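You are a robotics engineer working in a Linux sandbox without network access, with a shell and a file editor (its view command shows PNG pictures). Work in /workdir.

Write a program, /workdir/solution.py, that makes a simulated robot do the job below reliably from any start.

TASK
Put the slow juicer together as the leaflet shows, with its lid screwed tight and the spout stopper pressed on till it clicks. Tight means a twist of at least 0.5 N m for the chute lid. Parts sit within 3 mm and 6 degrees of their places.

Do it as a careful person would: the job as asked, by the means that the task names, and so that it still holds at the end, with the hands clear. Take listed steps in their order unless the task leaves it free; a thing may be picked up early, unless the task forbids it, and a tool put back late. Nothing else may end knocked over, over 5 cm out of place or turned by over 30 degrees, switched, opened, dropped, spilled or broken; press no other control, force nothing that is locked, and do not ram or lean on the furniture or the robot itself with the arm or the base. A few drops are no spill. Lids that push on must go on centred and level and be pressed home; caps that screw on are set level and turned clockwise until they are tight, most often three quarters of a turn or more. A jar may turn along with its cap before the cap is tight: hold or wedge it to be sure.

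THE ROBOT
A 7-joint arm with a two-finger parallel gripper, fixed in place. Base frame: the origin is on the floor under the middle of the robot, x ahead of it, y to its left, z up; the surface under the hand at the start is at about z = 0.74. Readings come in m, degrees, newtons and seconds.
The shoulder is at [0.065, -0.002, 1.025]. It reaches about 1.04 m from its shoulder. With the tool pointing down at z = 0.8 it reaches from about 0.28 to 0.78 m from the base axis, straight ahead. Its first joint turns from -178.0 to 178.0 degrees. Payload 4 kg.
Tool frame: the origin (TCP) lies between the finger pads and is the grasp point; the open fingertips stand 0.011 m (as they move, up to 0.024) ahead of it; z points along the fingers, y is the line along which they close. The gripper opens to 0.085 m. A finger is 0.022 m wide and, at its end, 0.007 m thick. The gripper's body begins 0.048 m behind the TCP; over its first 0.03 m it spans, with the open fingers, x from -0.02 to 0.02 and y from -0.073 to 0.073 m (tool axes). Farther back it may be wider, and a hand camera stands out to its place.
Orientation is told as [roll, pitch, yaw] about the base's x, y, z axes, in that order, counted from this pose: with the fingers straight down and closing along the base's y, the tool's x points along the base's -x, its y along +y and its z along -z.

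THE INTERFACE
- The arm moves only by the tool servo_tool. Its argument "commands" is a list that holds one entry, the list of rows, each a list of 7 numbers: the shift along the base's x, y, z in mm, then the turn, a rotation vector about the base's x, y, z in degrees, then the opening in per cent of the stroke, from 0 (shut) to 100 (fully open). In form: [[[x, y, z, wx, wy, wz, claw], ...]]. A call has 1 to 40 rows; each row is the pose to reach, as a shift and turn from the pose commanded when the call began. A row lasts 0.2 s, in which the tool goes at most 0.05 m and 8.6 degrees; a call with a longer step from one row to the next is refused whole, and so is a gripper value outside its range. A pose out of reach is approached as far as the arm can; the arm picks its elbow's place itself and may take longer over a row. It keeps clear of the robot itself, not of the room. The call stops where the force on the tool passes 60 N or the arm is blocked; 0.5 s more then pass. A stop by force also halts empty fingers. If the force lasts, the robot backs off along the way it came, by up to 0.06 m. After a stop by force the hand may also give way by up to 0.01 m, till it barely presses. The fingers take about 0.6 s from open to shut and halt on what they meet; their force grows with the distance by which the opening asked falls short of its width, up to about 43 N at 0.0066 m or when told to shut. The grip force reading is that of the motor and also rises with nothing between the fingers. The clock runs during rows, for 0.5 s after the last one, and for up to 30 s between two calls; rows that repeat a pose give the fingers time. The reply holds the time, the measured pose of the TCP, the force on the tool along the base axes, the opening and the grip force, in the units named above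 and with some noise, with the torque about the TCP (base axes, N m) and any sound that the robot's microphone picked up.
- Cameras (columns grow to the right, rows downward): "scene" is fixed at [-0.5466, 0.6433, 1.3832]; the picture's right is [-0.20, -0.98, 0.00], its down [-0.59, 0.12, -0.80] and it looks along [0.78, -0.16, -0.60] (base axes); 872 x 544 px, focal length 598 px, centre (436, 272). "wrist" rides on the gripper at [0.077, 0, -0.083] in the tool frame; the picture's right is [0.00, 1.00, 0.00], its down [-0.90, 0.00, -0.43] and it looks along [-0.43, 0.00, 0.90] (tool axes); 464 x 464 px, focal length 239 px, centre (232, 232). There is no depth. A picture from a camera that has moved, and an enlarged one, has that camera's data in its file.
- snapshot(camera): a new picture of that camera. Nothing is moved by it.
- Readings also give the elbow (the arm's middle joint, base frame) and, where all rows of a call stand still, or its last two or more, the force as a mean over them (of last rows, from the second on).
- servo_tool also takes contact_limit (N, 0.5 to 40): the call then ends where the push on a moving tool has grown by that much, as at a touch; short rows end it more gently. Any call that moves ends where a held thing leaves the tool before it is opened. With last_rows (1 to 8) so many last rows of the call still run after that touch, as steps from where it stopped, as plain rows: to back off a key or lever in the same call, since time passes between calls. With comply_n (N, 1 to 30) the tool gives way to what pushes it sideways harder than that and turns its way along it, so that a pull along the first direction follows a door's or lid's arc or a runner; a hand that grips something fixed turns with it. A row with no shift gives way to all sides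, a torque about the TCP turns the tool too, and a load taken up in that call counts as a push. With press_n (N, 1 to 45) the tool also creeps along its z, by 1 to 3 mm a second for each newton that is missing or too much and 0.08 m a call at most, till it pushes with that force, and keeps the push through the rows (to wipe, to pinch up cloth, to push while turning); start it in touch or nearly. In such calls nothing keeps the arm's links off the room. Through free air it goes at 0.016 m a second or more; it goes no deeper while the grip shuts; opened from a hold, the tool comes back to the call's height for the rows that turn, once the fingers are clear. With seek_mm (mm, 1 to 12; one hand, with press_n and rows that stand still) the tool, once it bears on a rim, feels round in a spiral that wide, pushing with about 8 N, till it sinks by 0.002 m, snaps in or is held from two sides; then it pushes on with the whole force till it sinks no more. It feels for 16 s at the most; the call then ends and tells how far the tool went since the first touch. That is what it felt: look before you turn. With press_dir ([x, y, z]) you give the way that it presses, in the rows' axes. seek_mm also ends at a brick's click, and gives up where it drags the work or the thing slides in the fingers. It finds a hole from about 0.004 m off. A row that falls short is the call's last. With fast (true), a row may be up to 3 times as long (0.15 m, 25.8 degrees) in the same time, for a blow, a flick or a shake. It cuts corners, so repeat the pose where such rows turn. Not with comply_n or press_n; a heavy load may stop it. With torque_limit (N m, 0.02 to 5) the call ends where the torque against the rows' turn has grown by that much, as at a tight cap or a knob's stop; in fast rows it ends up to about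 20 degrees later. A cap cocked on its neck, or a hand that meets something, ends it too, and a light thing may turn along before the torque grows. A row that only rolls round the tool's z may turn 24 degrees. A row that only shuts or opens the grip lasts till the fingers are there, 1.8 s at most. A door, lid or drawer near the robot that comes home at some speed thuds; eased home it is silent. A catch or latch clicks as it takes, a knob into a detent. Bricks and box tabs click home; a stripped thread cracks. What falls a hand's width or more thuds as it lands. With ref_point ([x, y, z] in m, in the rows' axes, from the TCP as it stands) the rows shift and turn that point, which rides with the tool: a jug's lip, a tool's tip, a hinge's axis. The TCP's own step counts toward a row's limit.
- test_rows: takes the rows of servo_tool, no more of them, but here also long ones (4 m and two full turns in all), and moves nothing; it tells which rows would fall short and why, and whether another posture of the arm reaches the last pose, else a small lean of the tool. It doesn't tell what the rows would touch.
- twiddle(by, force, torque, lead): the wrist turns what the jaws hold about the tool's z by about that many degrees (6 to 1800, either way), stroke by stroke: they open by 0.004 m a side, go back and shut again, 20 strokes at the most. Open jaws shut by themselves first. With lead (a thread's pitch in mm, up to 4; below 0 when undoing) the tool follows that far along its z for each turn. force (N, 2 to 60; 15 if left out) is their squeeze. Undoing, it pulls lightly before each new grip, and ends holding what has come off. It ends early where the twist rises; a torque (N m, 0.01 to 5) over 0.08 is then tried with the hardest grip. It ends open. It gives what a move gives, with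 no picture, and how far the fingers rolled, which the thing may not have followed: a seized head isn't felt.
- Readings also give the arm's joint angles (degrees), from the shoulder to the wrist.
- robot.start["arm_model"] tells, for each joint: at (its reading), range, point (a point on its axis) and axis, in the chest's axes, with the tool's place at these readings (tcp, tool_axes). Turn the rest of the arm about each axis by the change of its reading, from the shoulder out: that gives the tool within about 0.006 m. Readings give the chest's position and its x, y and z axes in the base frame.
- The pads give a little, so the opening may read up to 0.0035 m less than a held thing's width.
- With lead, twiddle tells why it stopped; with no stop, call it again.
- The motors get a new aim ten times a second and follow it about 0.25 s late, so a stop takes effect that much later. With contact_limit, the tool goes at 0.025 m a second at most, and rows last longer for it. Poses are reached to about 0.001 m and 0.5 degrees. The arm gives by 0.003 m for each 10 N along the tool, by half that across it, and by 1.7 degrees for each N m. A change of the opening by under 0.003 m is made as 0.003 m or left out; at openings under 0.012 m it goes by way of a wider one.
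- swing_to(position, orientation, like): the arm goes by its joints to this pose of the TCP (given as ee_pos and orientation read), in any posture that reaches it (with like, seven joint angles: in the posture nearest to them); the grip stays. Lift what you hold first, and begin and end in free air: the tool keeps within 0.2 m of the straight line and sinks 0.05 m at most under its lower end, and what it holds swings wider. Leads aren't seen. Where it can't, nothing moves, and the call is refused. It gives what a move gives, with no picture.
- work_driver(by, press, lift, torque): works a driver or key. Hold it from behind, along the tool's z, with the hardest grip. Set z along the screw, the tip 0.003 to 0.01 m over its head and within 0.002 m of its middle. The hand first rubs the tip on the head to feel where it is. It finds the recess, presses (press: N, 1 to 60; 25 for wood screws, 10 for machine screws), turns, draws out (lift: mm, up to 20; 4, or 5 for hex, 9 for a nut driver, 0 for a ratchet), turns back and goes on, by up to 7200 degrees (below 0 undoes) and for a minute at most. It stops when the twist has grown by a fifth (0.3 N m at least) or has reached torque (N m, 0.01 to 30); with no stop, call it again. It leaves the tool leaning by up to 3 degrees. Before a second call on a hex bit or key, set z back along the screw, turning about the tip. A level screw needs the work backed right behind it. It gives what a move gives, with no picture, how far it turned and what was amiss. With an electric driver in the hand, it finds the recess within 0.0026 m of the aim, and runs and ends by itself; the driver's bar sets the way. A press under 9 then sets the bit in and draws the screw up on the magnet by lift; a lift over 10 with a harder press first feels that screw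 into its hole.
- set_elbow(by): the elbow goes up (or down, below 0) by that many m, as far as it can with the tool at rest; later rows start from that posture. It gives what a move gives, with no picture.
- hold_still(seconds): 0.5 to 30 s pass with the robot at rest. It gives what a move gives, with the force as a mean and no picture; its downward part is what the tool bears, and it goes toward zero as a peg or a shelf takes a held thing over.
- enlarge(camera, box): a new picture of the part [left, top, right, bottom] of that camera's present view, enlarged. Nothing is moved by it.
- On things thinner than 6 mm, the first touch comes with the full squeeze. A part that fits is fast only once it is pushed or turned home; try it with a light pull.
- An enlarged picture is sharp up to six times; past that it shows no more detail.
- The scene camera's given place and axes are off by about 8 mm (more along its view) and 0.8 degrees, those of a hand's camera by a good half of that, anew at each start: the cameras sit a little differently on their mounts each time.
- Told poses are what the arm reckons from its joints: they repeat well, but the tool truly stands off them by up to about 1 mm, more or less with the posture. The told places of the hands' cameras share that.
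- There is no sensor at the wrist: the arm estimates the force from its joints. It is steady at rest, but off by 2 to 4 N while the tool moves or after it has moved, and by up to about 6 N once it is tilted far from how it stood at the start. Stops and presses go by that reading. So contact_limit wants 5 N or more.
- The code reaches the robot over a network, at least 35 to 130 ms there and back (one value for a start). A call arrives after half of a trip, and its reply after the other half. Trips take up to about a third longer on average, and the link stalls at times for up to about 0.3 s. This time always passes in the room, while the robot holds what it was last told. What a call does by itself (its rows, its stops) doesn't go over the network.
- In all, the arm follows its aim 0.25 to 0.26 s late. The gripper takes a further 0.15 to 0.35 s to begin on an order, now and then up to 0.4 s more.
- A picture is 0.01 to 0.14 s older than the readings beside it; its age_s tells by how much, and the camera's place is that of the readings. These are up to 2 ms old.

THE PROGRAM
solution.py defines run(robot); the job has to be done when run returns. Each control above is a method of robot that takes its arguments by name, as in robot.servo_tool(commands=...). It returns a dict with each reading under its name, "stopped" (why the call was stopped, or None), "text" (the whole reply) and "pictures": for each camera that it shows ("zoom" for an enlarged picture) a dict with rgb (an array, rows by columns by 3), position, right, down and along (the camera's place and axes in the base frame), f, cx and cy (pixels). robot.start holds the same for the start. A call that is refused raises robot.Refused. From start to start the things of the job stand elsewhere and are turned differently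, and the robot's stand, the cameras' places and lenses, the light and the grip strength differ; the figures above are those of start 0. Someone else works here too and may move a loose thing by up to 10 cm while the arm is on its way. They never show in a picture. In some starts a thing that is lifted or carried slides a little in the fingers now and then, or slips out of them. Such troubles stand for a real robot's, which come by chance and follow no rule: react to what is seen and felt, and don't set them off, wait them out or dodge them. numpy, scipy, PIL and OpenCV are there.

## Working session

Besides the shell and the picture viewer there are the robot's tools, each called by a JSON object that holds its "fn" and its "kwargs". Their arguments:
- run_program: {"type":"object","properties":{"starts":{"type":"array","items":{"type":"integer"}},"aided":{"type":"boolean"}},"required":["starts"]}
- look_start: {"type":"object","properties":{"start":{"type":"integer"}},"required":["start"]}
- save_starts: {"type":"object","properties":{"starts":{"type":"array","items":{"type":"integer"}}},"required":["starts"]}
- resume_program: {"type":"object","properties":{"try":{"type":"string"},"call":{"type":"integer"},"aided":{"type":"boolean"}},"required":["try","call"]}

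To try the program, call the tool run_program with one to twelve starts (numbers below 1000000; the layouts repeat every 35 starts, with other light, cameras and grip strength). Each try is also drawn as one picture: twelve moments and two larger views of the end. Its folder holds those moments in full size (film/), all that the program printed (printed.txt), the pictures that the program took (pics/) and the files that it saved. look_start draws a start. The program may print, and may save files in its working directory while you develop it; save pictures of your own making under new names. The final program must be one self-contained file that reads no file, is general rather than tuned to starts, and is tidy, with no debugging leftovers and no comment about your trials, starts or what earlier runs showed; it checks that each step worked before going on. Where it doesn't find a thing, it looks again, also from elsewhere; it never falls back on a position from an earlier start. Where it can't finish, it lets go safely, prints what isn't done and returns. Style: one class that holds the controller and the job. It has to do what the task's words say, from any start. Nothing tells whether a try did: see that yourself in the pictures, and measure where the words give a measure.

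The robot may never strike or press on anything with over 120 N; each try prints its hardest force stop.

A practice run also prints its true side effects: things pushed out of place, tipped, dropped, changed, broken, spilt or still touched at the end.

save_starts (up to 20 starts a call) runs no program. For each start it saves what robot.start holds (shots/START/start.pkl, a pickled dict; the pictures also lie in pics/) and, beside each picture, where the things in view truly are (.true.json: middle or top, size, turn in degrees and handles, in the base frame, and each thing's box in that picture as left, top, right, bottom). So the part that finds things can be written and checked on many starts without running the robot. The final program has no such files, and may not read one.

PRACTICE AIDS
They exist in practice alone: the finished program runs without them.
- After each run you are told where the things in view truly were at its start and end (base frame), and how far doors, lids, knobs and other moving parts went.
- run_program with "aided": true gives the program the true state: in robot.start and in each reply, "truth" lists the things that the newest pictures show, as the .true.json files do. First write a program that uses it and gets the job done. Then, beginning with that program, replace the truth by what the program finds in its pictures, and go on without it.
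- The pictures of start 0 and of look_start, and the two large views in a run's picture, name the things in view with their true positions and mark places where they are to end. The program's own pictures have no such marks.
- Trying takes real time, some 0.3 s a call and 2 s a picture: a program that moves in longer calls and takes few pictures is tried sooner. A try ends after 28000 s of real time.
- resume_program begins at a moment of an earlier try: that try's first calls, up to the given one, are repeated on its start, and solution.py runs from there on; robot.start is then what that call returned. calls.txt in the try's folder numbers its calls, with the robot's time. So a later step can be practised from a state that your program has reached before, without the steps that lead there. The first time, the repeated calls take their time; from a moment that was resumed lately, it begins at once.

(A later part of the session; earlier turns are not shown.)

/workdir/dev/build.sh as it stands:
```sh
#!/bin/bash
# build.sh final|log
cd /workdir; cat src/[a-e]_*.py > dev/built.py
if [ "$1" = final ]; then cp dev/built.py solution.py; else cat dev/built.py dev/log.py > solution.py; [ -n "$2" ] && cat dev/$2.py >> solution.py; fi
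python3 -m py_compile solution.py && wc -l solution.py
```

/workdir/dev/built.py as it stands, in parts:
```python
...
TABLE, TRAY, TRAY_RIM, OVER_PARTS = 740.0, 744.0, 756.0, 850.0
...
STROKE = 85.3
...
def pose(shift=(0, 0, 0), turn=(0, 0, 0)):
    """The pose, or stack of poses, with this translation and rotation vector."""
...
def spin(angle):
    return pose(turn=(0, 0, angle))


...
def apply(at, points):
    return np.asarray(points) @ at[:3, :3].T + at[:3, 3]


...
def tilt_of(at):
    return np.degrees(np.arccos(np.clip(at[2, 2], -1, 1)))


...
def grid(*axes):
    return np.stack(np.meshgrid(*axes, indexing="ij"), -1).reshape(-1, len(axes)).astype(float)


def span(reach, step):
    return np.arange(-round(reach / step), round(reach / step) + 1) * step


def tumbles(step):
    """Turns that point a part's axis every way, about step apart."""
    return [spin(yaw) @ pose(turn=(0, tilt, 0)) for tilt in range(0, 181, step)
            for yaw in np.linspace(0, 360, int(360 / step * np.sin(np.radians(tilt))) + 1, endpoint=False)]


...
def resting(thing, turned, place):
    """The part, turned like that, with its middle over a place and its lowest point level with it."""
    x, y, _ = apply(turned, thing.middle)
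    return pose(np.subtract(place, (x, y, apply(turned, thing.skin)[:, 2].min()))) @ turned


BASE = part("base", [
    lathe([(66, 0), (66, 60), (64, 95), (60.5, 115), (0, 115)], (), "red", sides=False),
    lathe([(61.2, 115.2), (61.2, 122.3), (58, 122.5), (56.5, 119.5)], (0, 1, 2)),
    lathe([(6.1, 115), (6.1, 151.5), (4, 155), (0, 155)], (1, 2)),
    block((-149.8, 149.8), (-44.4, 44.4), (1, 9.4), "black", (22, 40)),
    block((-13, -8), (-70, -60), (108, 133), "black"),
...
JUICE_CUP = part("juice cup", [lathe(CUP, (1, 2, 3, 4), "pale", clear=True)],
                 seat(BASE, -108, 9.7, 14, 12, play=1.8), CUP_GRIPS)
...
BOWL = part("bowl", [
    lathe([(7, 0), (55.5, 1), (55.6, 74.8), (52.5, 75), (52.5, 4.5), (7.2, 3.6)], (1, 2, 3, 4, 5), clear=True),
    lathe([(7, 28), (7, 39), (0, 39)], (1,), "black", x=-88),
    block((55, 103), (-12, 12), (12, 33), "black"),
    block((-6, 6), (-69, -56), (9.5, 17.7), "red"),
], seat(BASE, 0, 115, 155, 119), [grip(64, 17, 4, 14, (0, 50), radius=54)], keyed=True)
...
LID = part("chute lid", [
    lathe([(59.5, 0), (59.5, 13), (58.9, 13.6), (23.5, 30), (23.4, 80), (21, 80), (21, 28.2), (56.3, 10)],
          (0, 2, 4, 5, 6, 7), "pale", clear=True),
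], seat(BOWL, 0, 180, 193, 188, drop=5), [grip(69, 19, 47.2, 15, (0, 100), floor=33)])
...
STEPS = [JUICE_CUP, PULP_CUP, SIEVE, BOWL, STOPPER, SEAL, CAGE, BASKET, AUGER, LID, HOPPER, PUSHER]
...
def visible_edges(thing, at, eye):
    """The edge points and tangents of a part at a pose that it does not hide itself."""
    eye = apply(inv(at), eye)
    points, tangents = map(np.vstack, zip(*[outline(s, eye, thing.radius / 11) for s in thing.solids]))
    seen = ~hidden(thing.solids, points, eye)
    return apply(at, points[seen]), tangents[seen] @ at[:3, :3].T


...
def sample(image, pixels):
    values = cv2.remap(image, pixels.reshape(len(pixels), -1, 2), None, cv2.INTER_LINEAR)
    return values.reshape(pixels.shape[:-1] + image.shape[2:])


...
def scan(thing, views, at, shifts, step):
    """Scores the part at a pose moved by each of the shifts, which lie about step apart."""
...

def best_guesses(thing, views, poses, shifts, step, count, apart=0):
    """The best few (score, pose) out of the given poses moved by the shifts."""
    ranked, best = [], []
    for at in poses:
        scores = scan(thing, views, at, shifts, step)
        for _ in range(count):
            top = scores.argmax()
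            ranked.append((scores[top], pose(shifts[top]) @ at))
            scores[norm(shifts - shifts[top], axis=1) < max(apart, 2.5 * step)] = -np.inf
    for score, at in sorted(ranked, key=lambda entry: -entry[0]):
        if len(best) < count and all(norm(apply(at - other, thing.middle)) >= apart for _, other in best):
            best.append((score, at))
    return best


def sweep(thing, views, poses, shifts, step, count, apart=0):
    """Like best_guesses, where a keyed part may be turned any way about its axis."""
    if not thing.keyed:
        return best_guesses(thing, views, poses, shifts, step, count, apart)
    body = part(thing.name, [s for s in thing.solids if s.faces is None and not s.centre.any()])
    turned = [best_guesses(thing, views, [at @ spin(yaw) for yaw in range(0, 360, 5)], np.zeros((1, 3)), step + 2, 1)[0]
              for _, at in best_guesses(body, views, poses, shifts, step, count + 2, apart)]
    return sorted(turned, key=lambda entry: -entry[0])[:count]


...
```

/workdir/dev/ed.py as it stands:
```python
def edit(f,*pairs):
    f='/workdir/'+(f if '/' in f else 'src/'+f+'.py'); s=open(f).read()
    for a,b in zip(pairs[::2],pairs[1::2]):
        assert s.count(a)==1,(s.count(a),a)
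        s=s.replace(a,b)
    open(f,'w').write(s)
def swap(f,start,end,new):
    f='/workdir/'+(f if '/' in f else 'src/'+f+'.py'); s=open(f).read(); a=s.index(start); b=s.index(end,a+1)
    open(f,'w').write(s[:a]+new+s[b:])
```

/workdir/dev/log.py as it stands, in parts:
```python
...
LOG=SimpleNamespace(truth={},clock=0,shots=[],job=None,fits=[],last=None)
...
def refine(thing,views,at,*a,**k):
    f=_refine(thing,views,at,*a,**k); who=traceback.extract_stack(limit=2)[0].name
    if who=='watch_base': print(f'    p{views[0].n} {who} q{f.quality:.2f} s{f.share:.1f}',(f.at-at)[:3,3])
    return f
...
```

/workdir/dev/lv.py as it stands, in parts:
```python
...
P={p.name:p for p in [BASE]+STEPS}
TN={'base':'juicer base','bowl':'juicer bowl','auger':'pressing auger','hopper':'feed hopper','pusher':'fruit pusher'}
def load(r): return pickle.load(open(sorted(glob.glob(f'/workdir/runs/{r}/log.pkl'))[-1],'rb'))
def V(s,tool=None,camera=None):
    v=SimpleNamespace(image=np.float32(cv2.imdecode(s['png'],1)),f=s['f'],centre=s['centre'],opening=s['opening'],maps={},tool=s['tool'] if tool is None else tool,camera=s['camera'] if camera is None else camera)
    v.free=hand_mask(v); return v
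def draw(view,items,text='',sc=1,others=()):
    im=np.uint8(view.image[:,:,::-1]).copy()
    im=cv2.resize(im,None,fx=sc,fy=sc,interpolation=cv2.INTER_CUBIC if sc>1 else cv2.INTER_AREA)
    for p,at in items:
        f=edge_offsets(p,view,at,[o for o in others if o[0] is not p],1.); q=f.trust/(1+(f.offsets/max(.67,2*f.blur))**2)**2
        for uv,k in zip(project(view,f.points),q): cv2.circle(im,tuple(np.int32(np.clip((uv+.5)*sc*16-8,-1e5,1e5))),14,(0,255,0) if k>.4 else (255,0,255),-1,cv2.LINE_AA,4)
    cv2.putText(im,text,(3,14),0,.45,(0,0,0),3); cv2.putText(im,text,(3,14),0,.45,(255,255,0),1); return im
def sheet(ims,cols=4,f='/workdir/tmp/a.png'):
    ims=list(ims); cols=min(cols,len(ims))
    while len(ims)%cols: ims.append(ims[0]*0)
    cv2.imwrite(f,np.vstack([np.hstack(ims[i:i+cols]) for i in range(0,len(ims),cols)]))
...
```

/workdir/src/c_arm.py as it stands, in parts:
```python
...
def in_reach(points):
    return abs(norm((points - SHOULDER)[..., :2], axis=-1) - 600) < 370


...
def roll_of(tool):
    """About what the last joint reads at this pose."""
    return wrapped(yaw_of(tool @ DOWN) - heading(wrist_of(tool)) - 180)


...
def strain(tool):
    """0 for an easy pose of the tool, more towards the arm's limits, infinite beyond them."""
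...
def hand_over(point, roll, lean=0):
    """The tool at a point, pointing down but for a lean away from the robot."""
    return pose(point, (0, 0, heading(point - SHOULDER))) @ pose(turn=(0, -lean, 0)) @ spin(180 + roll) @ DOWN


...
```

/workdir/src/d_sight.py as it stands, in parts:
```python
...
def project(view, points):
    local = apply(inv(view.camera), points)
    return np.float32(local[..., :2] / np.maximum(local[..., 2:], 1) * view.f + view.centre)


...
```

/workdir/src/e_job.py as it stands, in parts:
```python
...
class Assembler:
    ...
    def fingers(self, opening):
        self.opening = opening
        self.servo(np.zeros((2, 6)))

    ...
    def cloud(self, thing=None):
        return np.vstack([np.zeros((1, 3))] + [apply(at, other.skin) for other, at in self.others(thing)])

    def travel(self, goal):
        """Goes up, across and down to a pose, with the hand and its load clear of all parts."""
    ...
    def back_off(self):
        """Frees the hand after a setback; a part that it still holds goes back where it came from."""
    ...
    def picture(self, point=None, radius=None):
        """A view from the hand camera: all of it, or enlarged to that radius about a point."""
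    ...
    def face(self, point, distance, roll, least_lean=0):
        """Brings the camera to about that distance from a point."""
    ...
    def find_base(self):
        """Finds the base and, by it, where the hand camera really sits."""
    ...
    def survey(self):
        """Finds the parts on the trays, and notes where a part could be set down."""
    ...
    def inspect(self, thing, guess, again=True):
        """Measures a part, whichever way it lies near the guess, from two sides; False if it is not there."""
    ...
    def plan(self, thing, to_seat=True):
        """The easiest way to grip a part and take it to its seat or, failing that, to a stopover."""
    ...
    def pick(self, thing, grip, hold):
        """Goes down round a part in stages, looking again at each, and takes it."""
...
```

View /workdir/tmp/a.png

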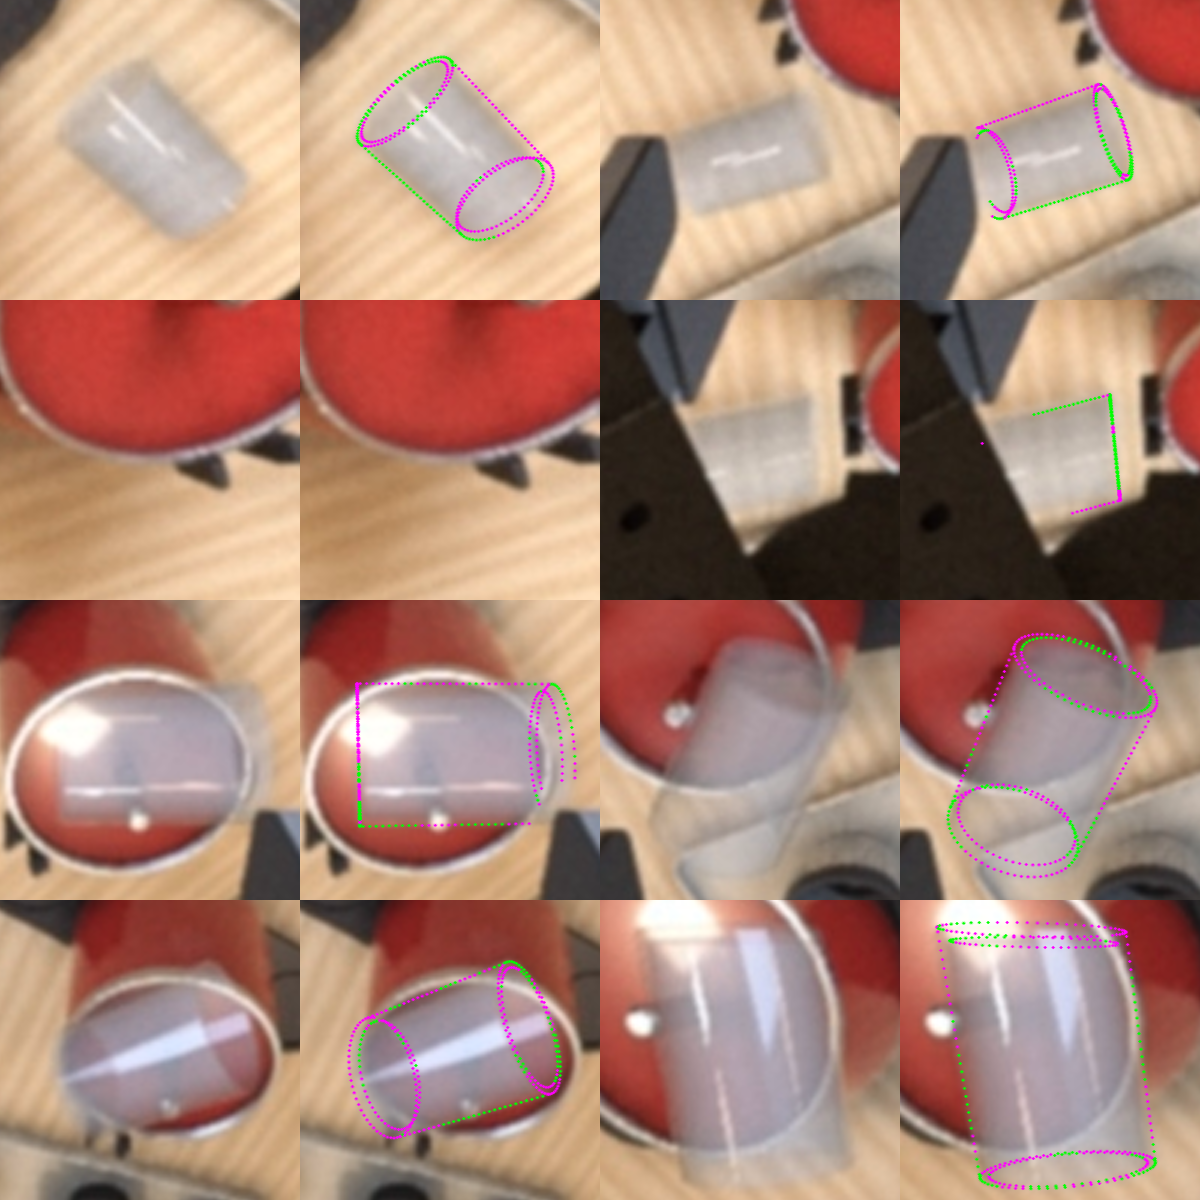

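```bash
cd /workdir && cat > dev/s2.py <<'E'
from lv import *
r,ps='031_start2',(33,35)
S,F,m=load(r); t=S[ps[1]]['truth']['juice cup']; c=1e3*np.array(t['centre']); th=JUICE_CUP
views=[V(S[p]) for p in ps]
for v in views: print(project(v,np.array([0,0,42.])), v.camera[:3,3])
for i,s in enumerate(S[:28]):
    if 'survey' in s['who']: print('survey',i,project(V(s),np.array([0,0,42.])))
E
dev/py dev/s2.py; grep -n "def scan" -B1 -A12 src/d_sight.py | head -30; ls -la src dev | head -60; git -C /workdir log --oneline 2>/dev/null | head
```

```text
[350.15 233.17] [ 511.97  459.15 1164.01]
[ 99.97 218.33] [ 331.11  585.72 1163.08]
survey 9 [228.09 322.48]
survey 17 [220.14 329.24]
145-
146:def scan(thing, views, at, shifts, step):
147-    """Scores the part at a pose moved by each of the shifts, which lie about step apart."""
148-    edges, colours, room = np.zeros((3, len(shifts)))
149-    for view in views:
150-        height, width = view.free.shape
151-        middle = apply(at, thing.middle)
152-        if (abs(project(view, middle) - width / 2) > 0.65 * width).any():
153-            continue
154-        lens = np.array([[view.f, 0, view.centre[0] + 0.5], [0, view.f, view.centre[1] + 0.5], [0, 0, 1]])
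155-        lens = lens @ inv(view.camera)[:3]
156-        moves = np.float32(lens[:, :3] @ shifts.T)[:, None]
157-
158-        def pixels(points):
dev:
total 164
drwxr-xr-x  3 agent agent  4096 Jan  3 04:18 .
drwxr-xr-x 10 agent agent  4096 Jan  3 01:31 ..
drwxr-xr-x  2 agent agent  4096 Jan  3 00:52 __pycache__
-rw-r--r--  1 agent agent 10405 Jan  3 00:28 aided.py
-rw-r--r--  1 agent agent  3531 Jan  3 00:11 arm0.py
-rwxr-xr-x  1 agent agent   286 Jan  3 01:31 build.sh
-rw-r--r--  1 agent agent 62557 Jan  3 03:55 built.py
-rwxr-xr-x  1 agent agent   211 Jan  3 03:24 click.sh
-rw-r--r--  1 agent agent   406 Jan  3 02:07 ed.py
-rw-r--r--  1 agent agent  6217 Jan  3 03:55 log.py
-rw-r--r--  1 agent agent  2251 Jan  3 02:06 lv.py
-rw-r--r--  1 agent agent  1389 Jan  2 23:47 meas.py
-rw-r--r--  1 agent agent  2114 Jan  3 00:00 mech.py
-rw-r--r--  1 agent agent  2088 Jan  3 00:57 off.py
-rw-r--r--  1 agent agent  1349 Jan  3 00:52 press.py
-rwxr-xr-x  1 agent agent    66 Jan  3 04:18 py
-rw-r--r--  1 agent agent  1059 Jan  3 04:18 s1.py
-rw-r--r--  1 agent agent   343 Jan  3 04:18 s2.py
-rwxr-xr-x  1 agent agent   282 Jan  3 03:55 sum.sh
-rw-r--r--  1 agent agent  1157 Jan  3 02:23 x1.py
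-rw-r--r--  1 agent agent  1008 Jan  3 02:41 x2.py
-rw-r--r--  1 agent agent  1631 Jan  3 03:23 x3.py
-rw-r--r--  1 agent agent  1380 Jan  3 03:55 x4.py

src:
total 80
drwxr-xr-x  2 agent agent  4096 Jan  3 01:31 .
drwxr-xr-x 10 agent agent  4096 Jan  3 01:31 ..
-rw-r--r--  1 agent agent  2803 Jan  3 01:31 a_geom.py
-rw-r--r--  1 agent agent  7460 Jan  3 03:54 b_parts.py
-rw-r--r--  1 agent agent  4950 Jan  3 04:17 c_arm.py
-rw-r--r--  1 agent agent 16633 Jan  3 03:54 d_sight.py
-rw-r--r--  1 agent agent 30848 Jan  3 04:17 e_job.py
```

```bash
cd /workdir && cp -r src /tmp/src_before_tiles && cat > dev/s3.py <<'E'
# survey sweep: rank and score of true poses
from lv import *
import collections
res=collections.defaultdict(list); t0=time.time()
for r in sys.argv[1:]:
    S,F,m=load(r)
    for i,s in enumerate(S[:30]):
        if s['who'][-1]!='survey': continue
        v=V(s); ray=v.camera[:3,:3]@(0,-.15,1); place=v.camera[:3,3]+ray*(TRAY-v.camera[2,3])/ray[2]
        places=place+grid(span(330,5),span(330,5),[0]); places=places[in_reach(places)&(sample(v.free,project(v,places))>0)]
        for th in STEPS:
            t=s['truth'].get(TN.get(th.name,th.name)); c=1e3*np.array(t['centre'])
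            if norm((c-place)[:2])>200 or sample(v.free,project(v,c[None]))[0]<1: continue
            g=sweep(th,[v],[np.eye(4)],places,5,6,apart=15)
            d=[norm((a[:3,3]-c)[:2]) for _,a in g]; k=[j for j,x in enumerate(d) if x<(13 if th.keyed else 7)]
            res[th.name].append(f'{k[0]}:{g[k[0]][0]:.2f}' if k else f'X:{g[0][0]:.2f}')
for n,x in res.items(): print(n.ljust(16),*x)
print(time.time()-t0)
E
R="030_start0 030_start8 030_start11 030_start12 030_start13 030_start15 030_start17 030_start18 031_start2 031_start19"
dev/py dev/s3.py $R
dev/py - <<'E'
from ed import *
swap('d_sight','def best_guesses','    for score, at in sorted(ranked','''def best_guesses(thing, views, poses, shifts, step, count, apart=0):
    """The best few (score, pose) out of the given poses moved by the shifts.

    The shifts are taken tile by tile, since a part looks different from place to place.
    """
    ranked, best = [], []
    tiles = np.round((shifts - shifts.mean(0)) / 130) @ (1, 100, 10000)
    for tile in np.unique(tiles):
        near = shifts[tiles == tile]
        for at in poses:
            scores = scan(thing, views, pose(near.mean(0)) @ at, near - near.mean(0), step)
            for _ in range(count):
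                top = scores.argmax()
                ranked.append((scores[top], near[top], at))
                scores[norm(near - near[top], axis=1) < max(apart, 2.5 * step)] = -np.inf
''')
swap('d_sight','    for score, at in sorted(ranked','def sweep','''    for score, shift, at in sorted(ranked, key=lambda entry: -entry[0]):
        at = pose(shift) @ at
        if all(norm(apply(at - other, thing.middle)) >= apart for _, other in best):
            best.append((score, at))
        if len(best) == count:
            break
    return best


''')
E
dev/py dev/s3.py $R
```

```text
wiper cage       0:0.31 0:0.26 0:0.39 0:0.38 0:0.38 0:0.28 0:0.32 0:0.36 0:0.31 0:0.36
strainer basket  0:0.46 0:0.53 0:0.40 0:0.36 0:0.36 0:0.48 0:0.43 0:0.40 0:0.48
auger            0:0.22 0:0.26 0:0.26 0:0.22 0:0.32 0:0.43 0:0.29 0:0.34
chute lid        0:0.32 0:0.35 0:0.40 0:0.45 0:0.42 0:0.37 0:0.33 0:0.31 0:0.37 0:0.35
pusher           0:0.36 0:0.33 0:0.31 0:0.35 0:0.41 0:0.28 0:0.29 0:0.38 0:0.33 0:0.25
juice cup        0:0.33 2:0.16 1:0.18 0:0.31 0:0.31 2:0.18 1:0.21 0:0.26 1:0.23 1:0.18
pulp cup         0:0.49 0:0.38 0:0.46 0:0.52 0:0.51 0:0.37 0:0.45 0:0.43 0:0.47 0:0.40
foam sieve       0:0.45 0:0.45 0:0.38 0:0.44 0:0.47 0:0.60 0:0.48 0:0.44 0:0.43 0:0.60
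spout stopper    0:0.47 0:0.39 0:0.53 0:0.36 0:0.45 0:0.34 0:0.38 0:0.56 0:0.60 0:0.35
shaft seal       0:0.62 0:0.30 0:0.54 0:0.34 0:0.51 0:0.34 0:0.42 0:0.35 0:0.37 0:0.40
hopper           0:0.45 0:0.54 0:0.48 0:0.46 0:0.46 0:0.58 0:0.37 0:0.53 0:0.70
bowl             0:0.34 0:0.32 0:0.38
4.5286948680877686
wiper cage       0:0.45 0:0.45 0:0.50 0:0.48 0:0.48 0:0.41 0:0.45 0:0.47 0:0.47 0:0.46
strainer basket  0:0.59 0:0.58 0:0.55 0:0.47 0:0.44 0:0.56 0:0.54 0:0.52 0:0.64
auger            0:0.23 0:0.26 0:0.27 0:0.22 0:0.32 0:0.50 0:0.28 0:0.39
chute lid        0:0.39 0:0.41 0:0.48 0:0.56 0:0.53 0:0.53 0:0.43 0:0.47 0:0.47 0:0.48
pusher           0:0.41 0:0.43 0:0.40 0:0.34 0:0.44 0:0.40 0:0.37 0:0.45 0:0.43 0:0.31
juice cup        0:0.44 1:0.25 0:0.26 0:0.42 0:0.38 1:0.25 1:0.28 0:0.35 0:0.33 1:0.25
pulp cup         0:0.65 0:0.47 0:0.65 0:0.66 0:0.65 0:0.65 0:0.62 0:0.63 0:0.50 0:0.65
foam sieve       0:0.46 0:0.55 0:0.39 0:0.47 0:0.48 0:0.54 0:0.47 0:0.44 0:0.43 0:0.58
spout stopper    0:0.50 0:0.44 0:0.65 0:0.41 0:0.50 0:0.41 0:0.42 0:0.61 0:0.59 0:0.41
shaft seal       0:0.61 0:0.29 0:0.49 0:0.34 0:0.51 0:0.33 0:0.42 0:0.36 0:0.38 0:0.41
hopper           0:0.61 0:0.66 0:0.64 0:0.58 0:0.60 0:0.69 0:0.52 0:0.60 0:0.69
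bowl             0:0.34 0:0.32 0:0.38
7.211165189743042
```

```bash
cd /workdir && cat > dev/s4.py <<'E'
# replay the first wide search views of each SEARCH
from lv import *
import re,os
for d in sorted(sum((glob.glob('/workdir/runs/'+a) for a in sys.argv[1:]),[])):
    r=os.path.basename(d); S,F,m=load(r); idx=[i for i,s in enumerate(S) if s['who'][-1]=='search']; seen=collections=None; last={}
    for a,b in zip(idx,idx[1:]):
        if not(roll_of(S[a]['tool'])<0<roll_of(S[b]['tool'])) or b-a>8: continue
        miss=[p for p in STEPS if p.name not in S[b]['at']]
        if not miss: continue
        th=miss[0]; last[th.name]=last.get(th.name,0)+1
        if last[th.name]>2: continue
        t=S[b]['truth'][TN.get(th.name,th.name)]; c=1e3*np.array(t['centre']); views=[V(S[a]),V(S[b])]
        others=[(P[n],x) for n,x in S[b]['at'].items()]; cloud=cKDTree(np.vstack([apply(x,o.skin) for o,x in others]))
        v=views[0]; ray=v.camera[:3,:3]@(0,-.15,1); place=v.camera[:3,3]+ray*(TRAY-v.camera[2,3])/ray[2]
        t0=time.time()
        poses = [resting(th, turned, (0, 0, 0)) for turned in tumbles(22 if 0 else 18)]
        step = float(np.clip(th.size / 4, 5, 8))
        low = place + grid(span(300, step), span(300, step), [-2])
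        high = apply(S[b]['at'][BASE.name], grid(span(150, step), span(64, step), np.arange(10, 290, 12)))
        places = np.vstack([low[in_reach(low)], high[cloud.query(high)[0] < th.radius / 2 + 6]])
        places = places[cloud.query(places + (0, 0, min(th.middle[2], th.radius)))[0] > 5]
        g=sweep(th, views, poses, places, step, 8, apart=20)
        o=[]
        for sc,at in g:
            f=refine(th,views,at,(6,6,6,5,5,5),others,step); o.append(f"{'*' if norm(apply(f.at,th.middle)-c)<20 else ''}{sc:.2f}/{f.quality:.2f}/{tilt_of(f.at):.0f}")
        print(r[4:],a,b,th.name,t['tilt'],'d%.0f'%norm((c-place)[:2]),*o,'%.0fs'%(time.time()-t0))
E
dev/py dev/s4.py '031_*'
```

```text
start13 119 121 auger 81 d103 *1.00/0.25/143 0.25/0.01/144 0.22/0.01/126 0.21/0.02/144 0.21/0.26/126 *0.19/0.18/125 0.19/0.22/75 0.19/0.20/92 8s
start13 158 159 hopper 180 d151 *1.16/0.49/178 *0.47/0.23/151 0.41/0.29/57 0.39/0.25/180 0.38/0.54/90 0.37/0.21/166 0.36/0.57/90 0.34/0.15/162 9s
start13 194 195 pusher 1 d2 *0.67/0.64/2 0.36/0.21/2 0.32/0.04/144 0.32/0.05/142 0.30/0.26/145 0.30/0.03/171 0.30/0.29/149 0.30/0.00/150 10s
start17 164 165 pusher 0 d1 *0.61/0.63/1 0.32/0.24/145 0.31/0.00/147 0.30/0.18/21 0.29/0.11/21 0.28/0.31/152 0.28/0.02/176 0.27/0.00/142 9s
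start19 34 35 juice cup 88 d88 0.44/0.28/125 *0.42/0.26/87 0.41/0.24/91 0.40/0.28/37 0.39/0.19/35 0.39/0.47/109 0.39/0.34/69 0.35/0.37/71 6s
start19 42 44 juice cup 85 d142 0.41/0.24/37 0.41/0.24/91 0.39/0.19/37 0.38/0.46/128 *0.38/0.24/108 0.37/0.48/128 0.36/0.21/90 0.35/0.20/4 6s
start2 33 35 juice cup 89 d178 0.51/0.26/34 0.43/0.17/109 0.42/0.22/19 0.40/0.12/163 0.38/0.39/120 0.36/0.21/84 0.36/0.39/35 0.35/0.50/127 6s
start2 47 48 juice cup 89 d390 0.62/0.28/19 0.47/0.12/22 0.45/0.20/143 0.43/0.18/54 0.42/0.30/88 0.40/0.17/128 0.39/0.19/93 0.37/0.22/19 7s
start3 183 184 pusher 84 d281 0.14/0.31/144 0.13/0.24/162 0.12/0.15/147 *0.12/0.51/82 0.11/0.13/34 0.11/0.17/144 0.11/0.29/126 0.11/0.12/106 10s
```

```bash
cd /workdir && dev/py - <<'E'
from ed import *
edit('dev/s4.py','import re,os\n','''import re,os
def rests(thing):
    tilts=np.arange(0,181); h=np.array([-apply(pose(turn=(0,t,0)),thing.skin-thing.skin.mean(0))[:,2].min() for t in tilts])
    return [t for t in tilts if h[t]==h[abs(tilts-t)<20].min()]
print({p.name:[int(t) for t in rests(p)] for p in STEPS})
def unexplained(view,others):
    free=view.free.copy()
    for other,at in others:
        points,tangents=visible_edges(other,at,view.camera[:3,3])
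        dashes=project(view,points[:,None]+other.radius/22*tangents[:,None]*[[-1],[1]])
        cv2.polylines(free,list(np.int32(np.clip(dashes,-3e4,3e4)+.5)),False,0,3)
    return SimpleNamespace(**{**vars(view),'free':free,'maps':{}})
''','''        g=sweep(th, views, poses, places, step, 8, apart=20)
''','''        bare=[unexplained(v,others) for v in views]
        flat=[resting(th,spin(y)@pose(turn=(0,t_,0)),(0,0,0)) for t_ in rests(th) for y in range(0,360 if 0<t_<180 else 1,10)]
        g=sweep(th,bare,flat,place+grid(span(300,5),span(300,5),[-4,0]),5,4,apart=20)+sweep(th, bare, poses, places, step, 4, apart=20)
''')
E
dev/py dev/s4.py '031_*'
```

```text
{'juice cup': [0, 89, 180], 'pulp cup': [0, 89, 180], 'foam sieve': [0, 180], 'bowl': [0, 180], 'spout stopper': [0, 90, 180], 'shaft seal': [0, 90, 180], 'wiper cage': [0, 90, 180], 'strainer basket': [0, 75, 180], 'auger': [0, 83, 130, 180], 'chute lid': [0, 119, 180], 'hopper': [0, 63, 180], 'pusher': [0, 85, 180]}
start13 119 121 auger 81 d103 *0.91/0.48/130 0.23/0.28/82 0.23/0.01/130 *0.22/0.21/129 *0.97/0.44/125 0.27/0.01/126 0.25/0.01/126 *0.24/0.23/107 14s
start13 158 159 hopper 180 d151 *1.06/0.48/179 0.25/0.39/63 0.22/0.31/65 0.21/0.29/59 *1.17/0.49/178 *0.47/0.23/151 0.38/0.54/90 0.36/0.57/90 12s
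start13 194 195 pusher 1 d2 0.10/0.24/82 0.10/0.00/180 0.10/0.00/84 0.09/0.00/85 *0.49/0.64/2 0.45/0.04/144 0.38/0.11/130 0.38/0.05/142 12s
start17 164 165 pusher 0 d1 0.11/0.00/88 0.11/0.30/83 0.10/0.37/177 0.09/0.00/85 0.48/0.00/142 0.46/0.06/148 *0.43/0.63/1 0.40/0.20/124 13s
start19 34 35 juice cup 88 d88 0.36/0.37/89 0.33/0.40/89 0.31/0.19/87 0.30/0.38/89 *0.41/0.26/87 0.39/0.47/109 0.39/0.34/69 0.37/0.31/127 8s
start19 42 44 juice cup 85 d142 0.31/0.26/89 0.29/0.35/85 0.27/0.28/90 0.27/0.28/96 0.39/0.46/128 0.38/0.48/128 0.36/0.47/128 *0.34/0.25/39 9s
start2 33 35 juice cup 89 d178 *0.35/0.30/89 0.35/0.38/89 0.32/0.35/88 0.30/0.33/86 0.38/0.39/120 0.36/0.34/89 0.36/0.21/142 0.35/0.50/127 9s
start2 47 48 juice cup 89 d390 0.36/0.37/91 0.32/0.37/91 0.29/0.40/91 0.26/0.19/87 0.42/0.30/88 0.36/0.36/128 0.36/0.19/163 0.36/0.21/91 9s
start3 183 184 pusher 84 d281 *0.17/0.53/81 0.10/0.00/176 0.10/0.46/178 0.09/0.34/175 0.18/0.24/165 0.15/0.30/164 0.14/0.31/144 0.14/0.23/145 13s
```

```bash
cd /workdir && cp dev/s4.py dev/s5.py && cat >> dev/s5.py <<'E'
        if a==33: sheet([draw(v,[(th,refine(th,views,at,(6,6,6,5,5,5),others,step).at) for _,at in g],sc=1.7) for v in views]); break
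E
dev/py dev/s5.py 031_start2 >/dev/null
```

```text
(no output)
```

View /workdir/tmp/a.png

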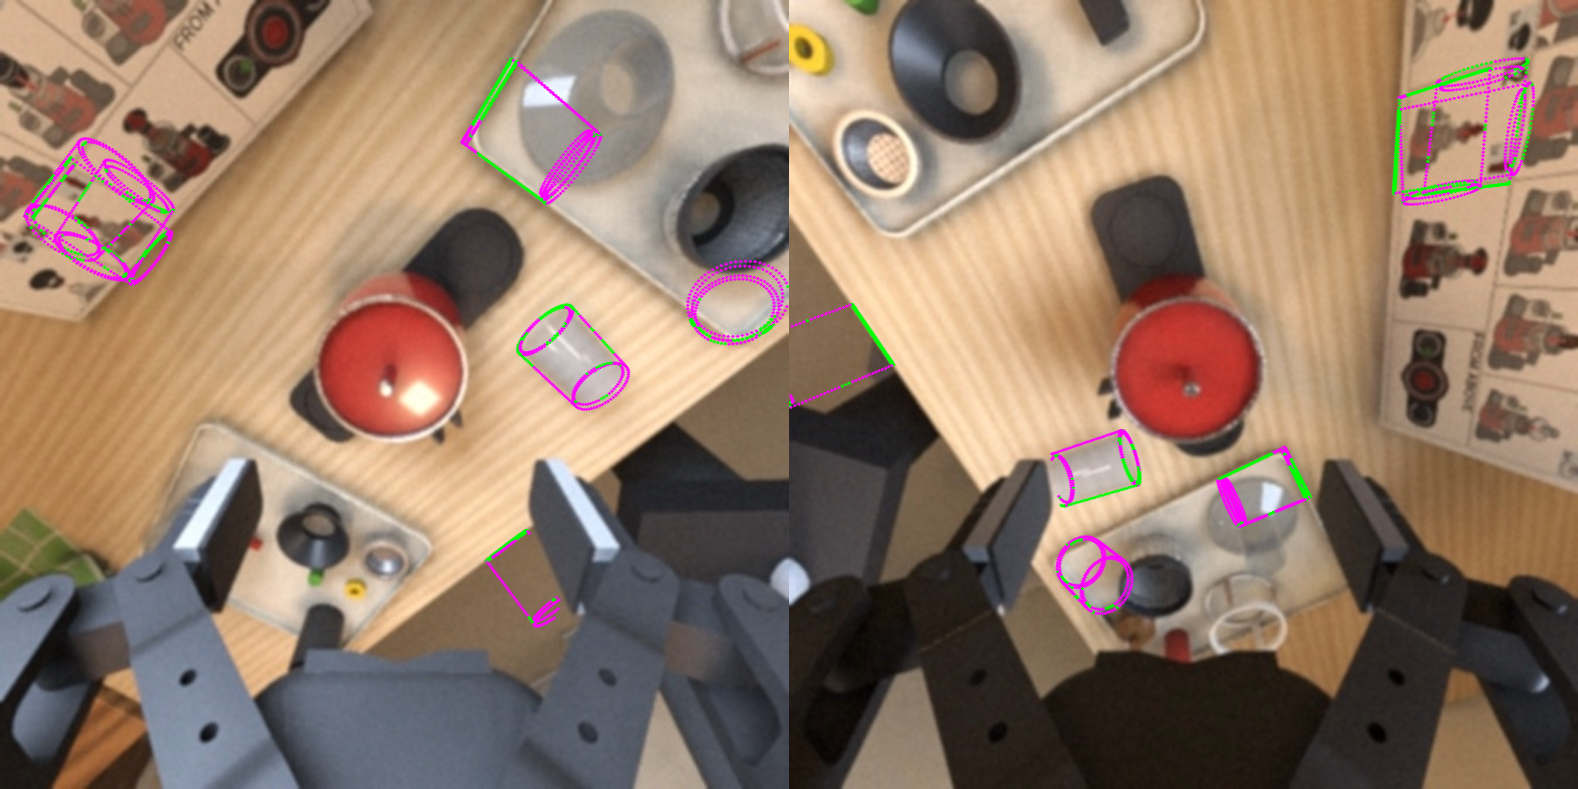

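```bash
cd /workdir && cat > dev/x5.py <<'E'
_run=run
def job(j):
    rng=np.random.default_rng(int(abs(j.tool[:3,3]).sum()*1000+j.lens.image.sum()))
    j.find_base(); j.survey(); cases=[]
    rest=[p for p in STEPS if p not in (JUICE_CUP,LID,BOWL)] if 0 else [STEPS[i] for i in rng.permutation([1,2,4,5,6,7,8,10,11])]
    for th in [JUICE_CUP,LID]+rest[:5]+[BOWL]:
        j.current=th.name; print(th.name.upper(),LOG.clock)
        try:
            if th.name not in j.at: continue
            p=j.plan(th)
            if not p: continue
            home=j.at[th.name][:3,3]; j.pick(th,p.grip,p.hold)
            b=j.at['base'][:3,3]; pt=home+(b-home)*rng.uniform(.1,.6); pt[2]=rng.uniform(900,980)+th.height*.7
            tool=min((hand_over(pt,roll_of(j.tool),l)@pose(turn=(a,0,0)) for l in (-25,0,25) for a in (-25,25)),key=lambda t:strain(t)+rng.uniform(0,1))
            j.travel(tool); j.load=None; j.fingers(min(STROKE,j.width+16)); j.robot.hold_still(seconds=6); j.robot.snapshot(camera='scene')
            n0=len(LOG.shots)
            for roll in (-60,60): j.face(np.append(pt[:2],TRAY),430,roll); j.picture()
            t=LOG.truth[TN.get(th.name,th.name)]; c=1e3*np.array(t['centre']); print('  DROP',th.name,c,t['tilt'],'rolled',norm((c-pt)[:2]))
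            ok=c[2]>735 and in_reach(c) and j.inspect(th,pose(c+rng.normal(0,3,3))@pose(-th.middle))
            print('  CASE',th.name,n0,ok)
        except (InterruptedError,RuntimeError) as e: print('Trying again',e); j.back_off()
def run(robot): _run(robot,job)
E
dev/build.sh log x5
```

```text
1328 solution.py
```

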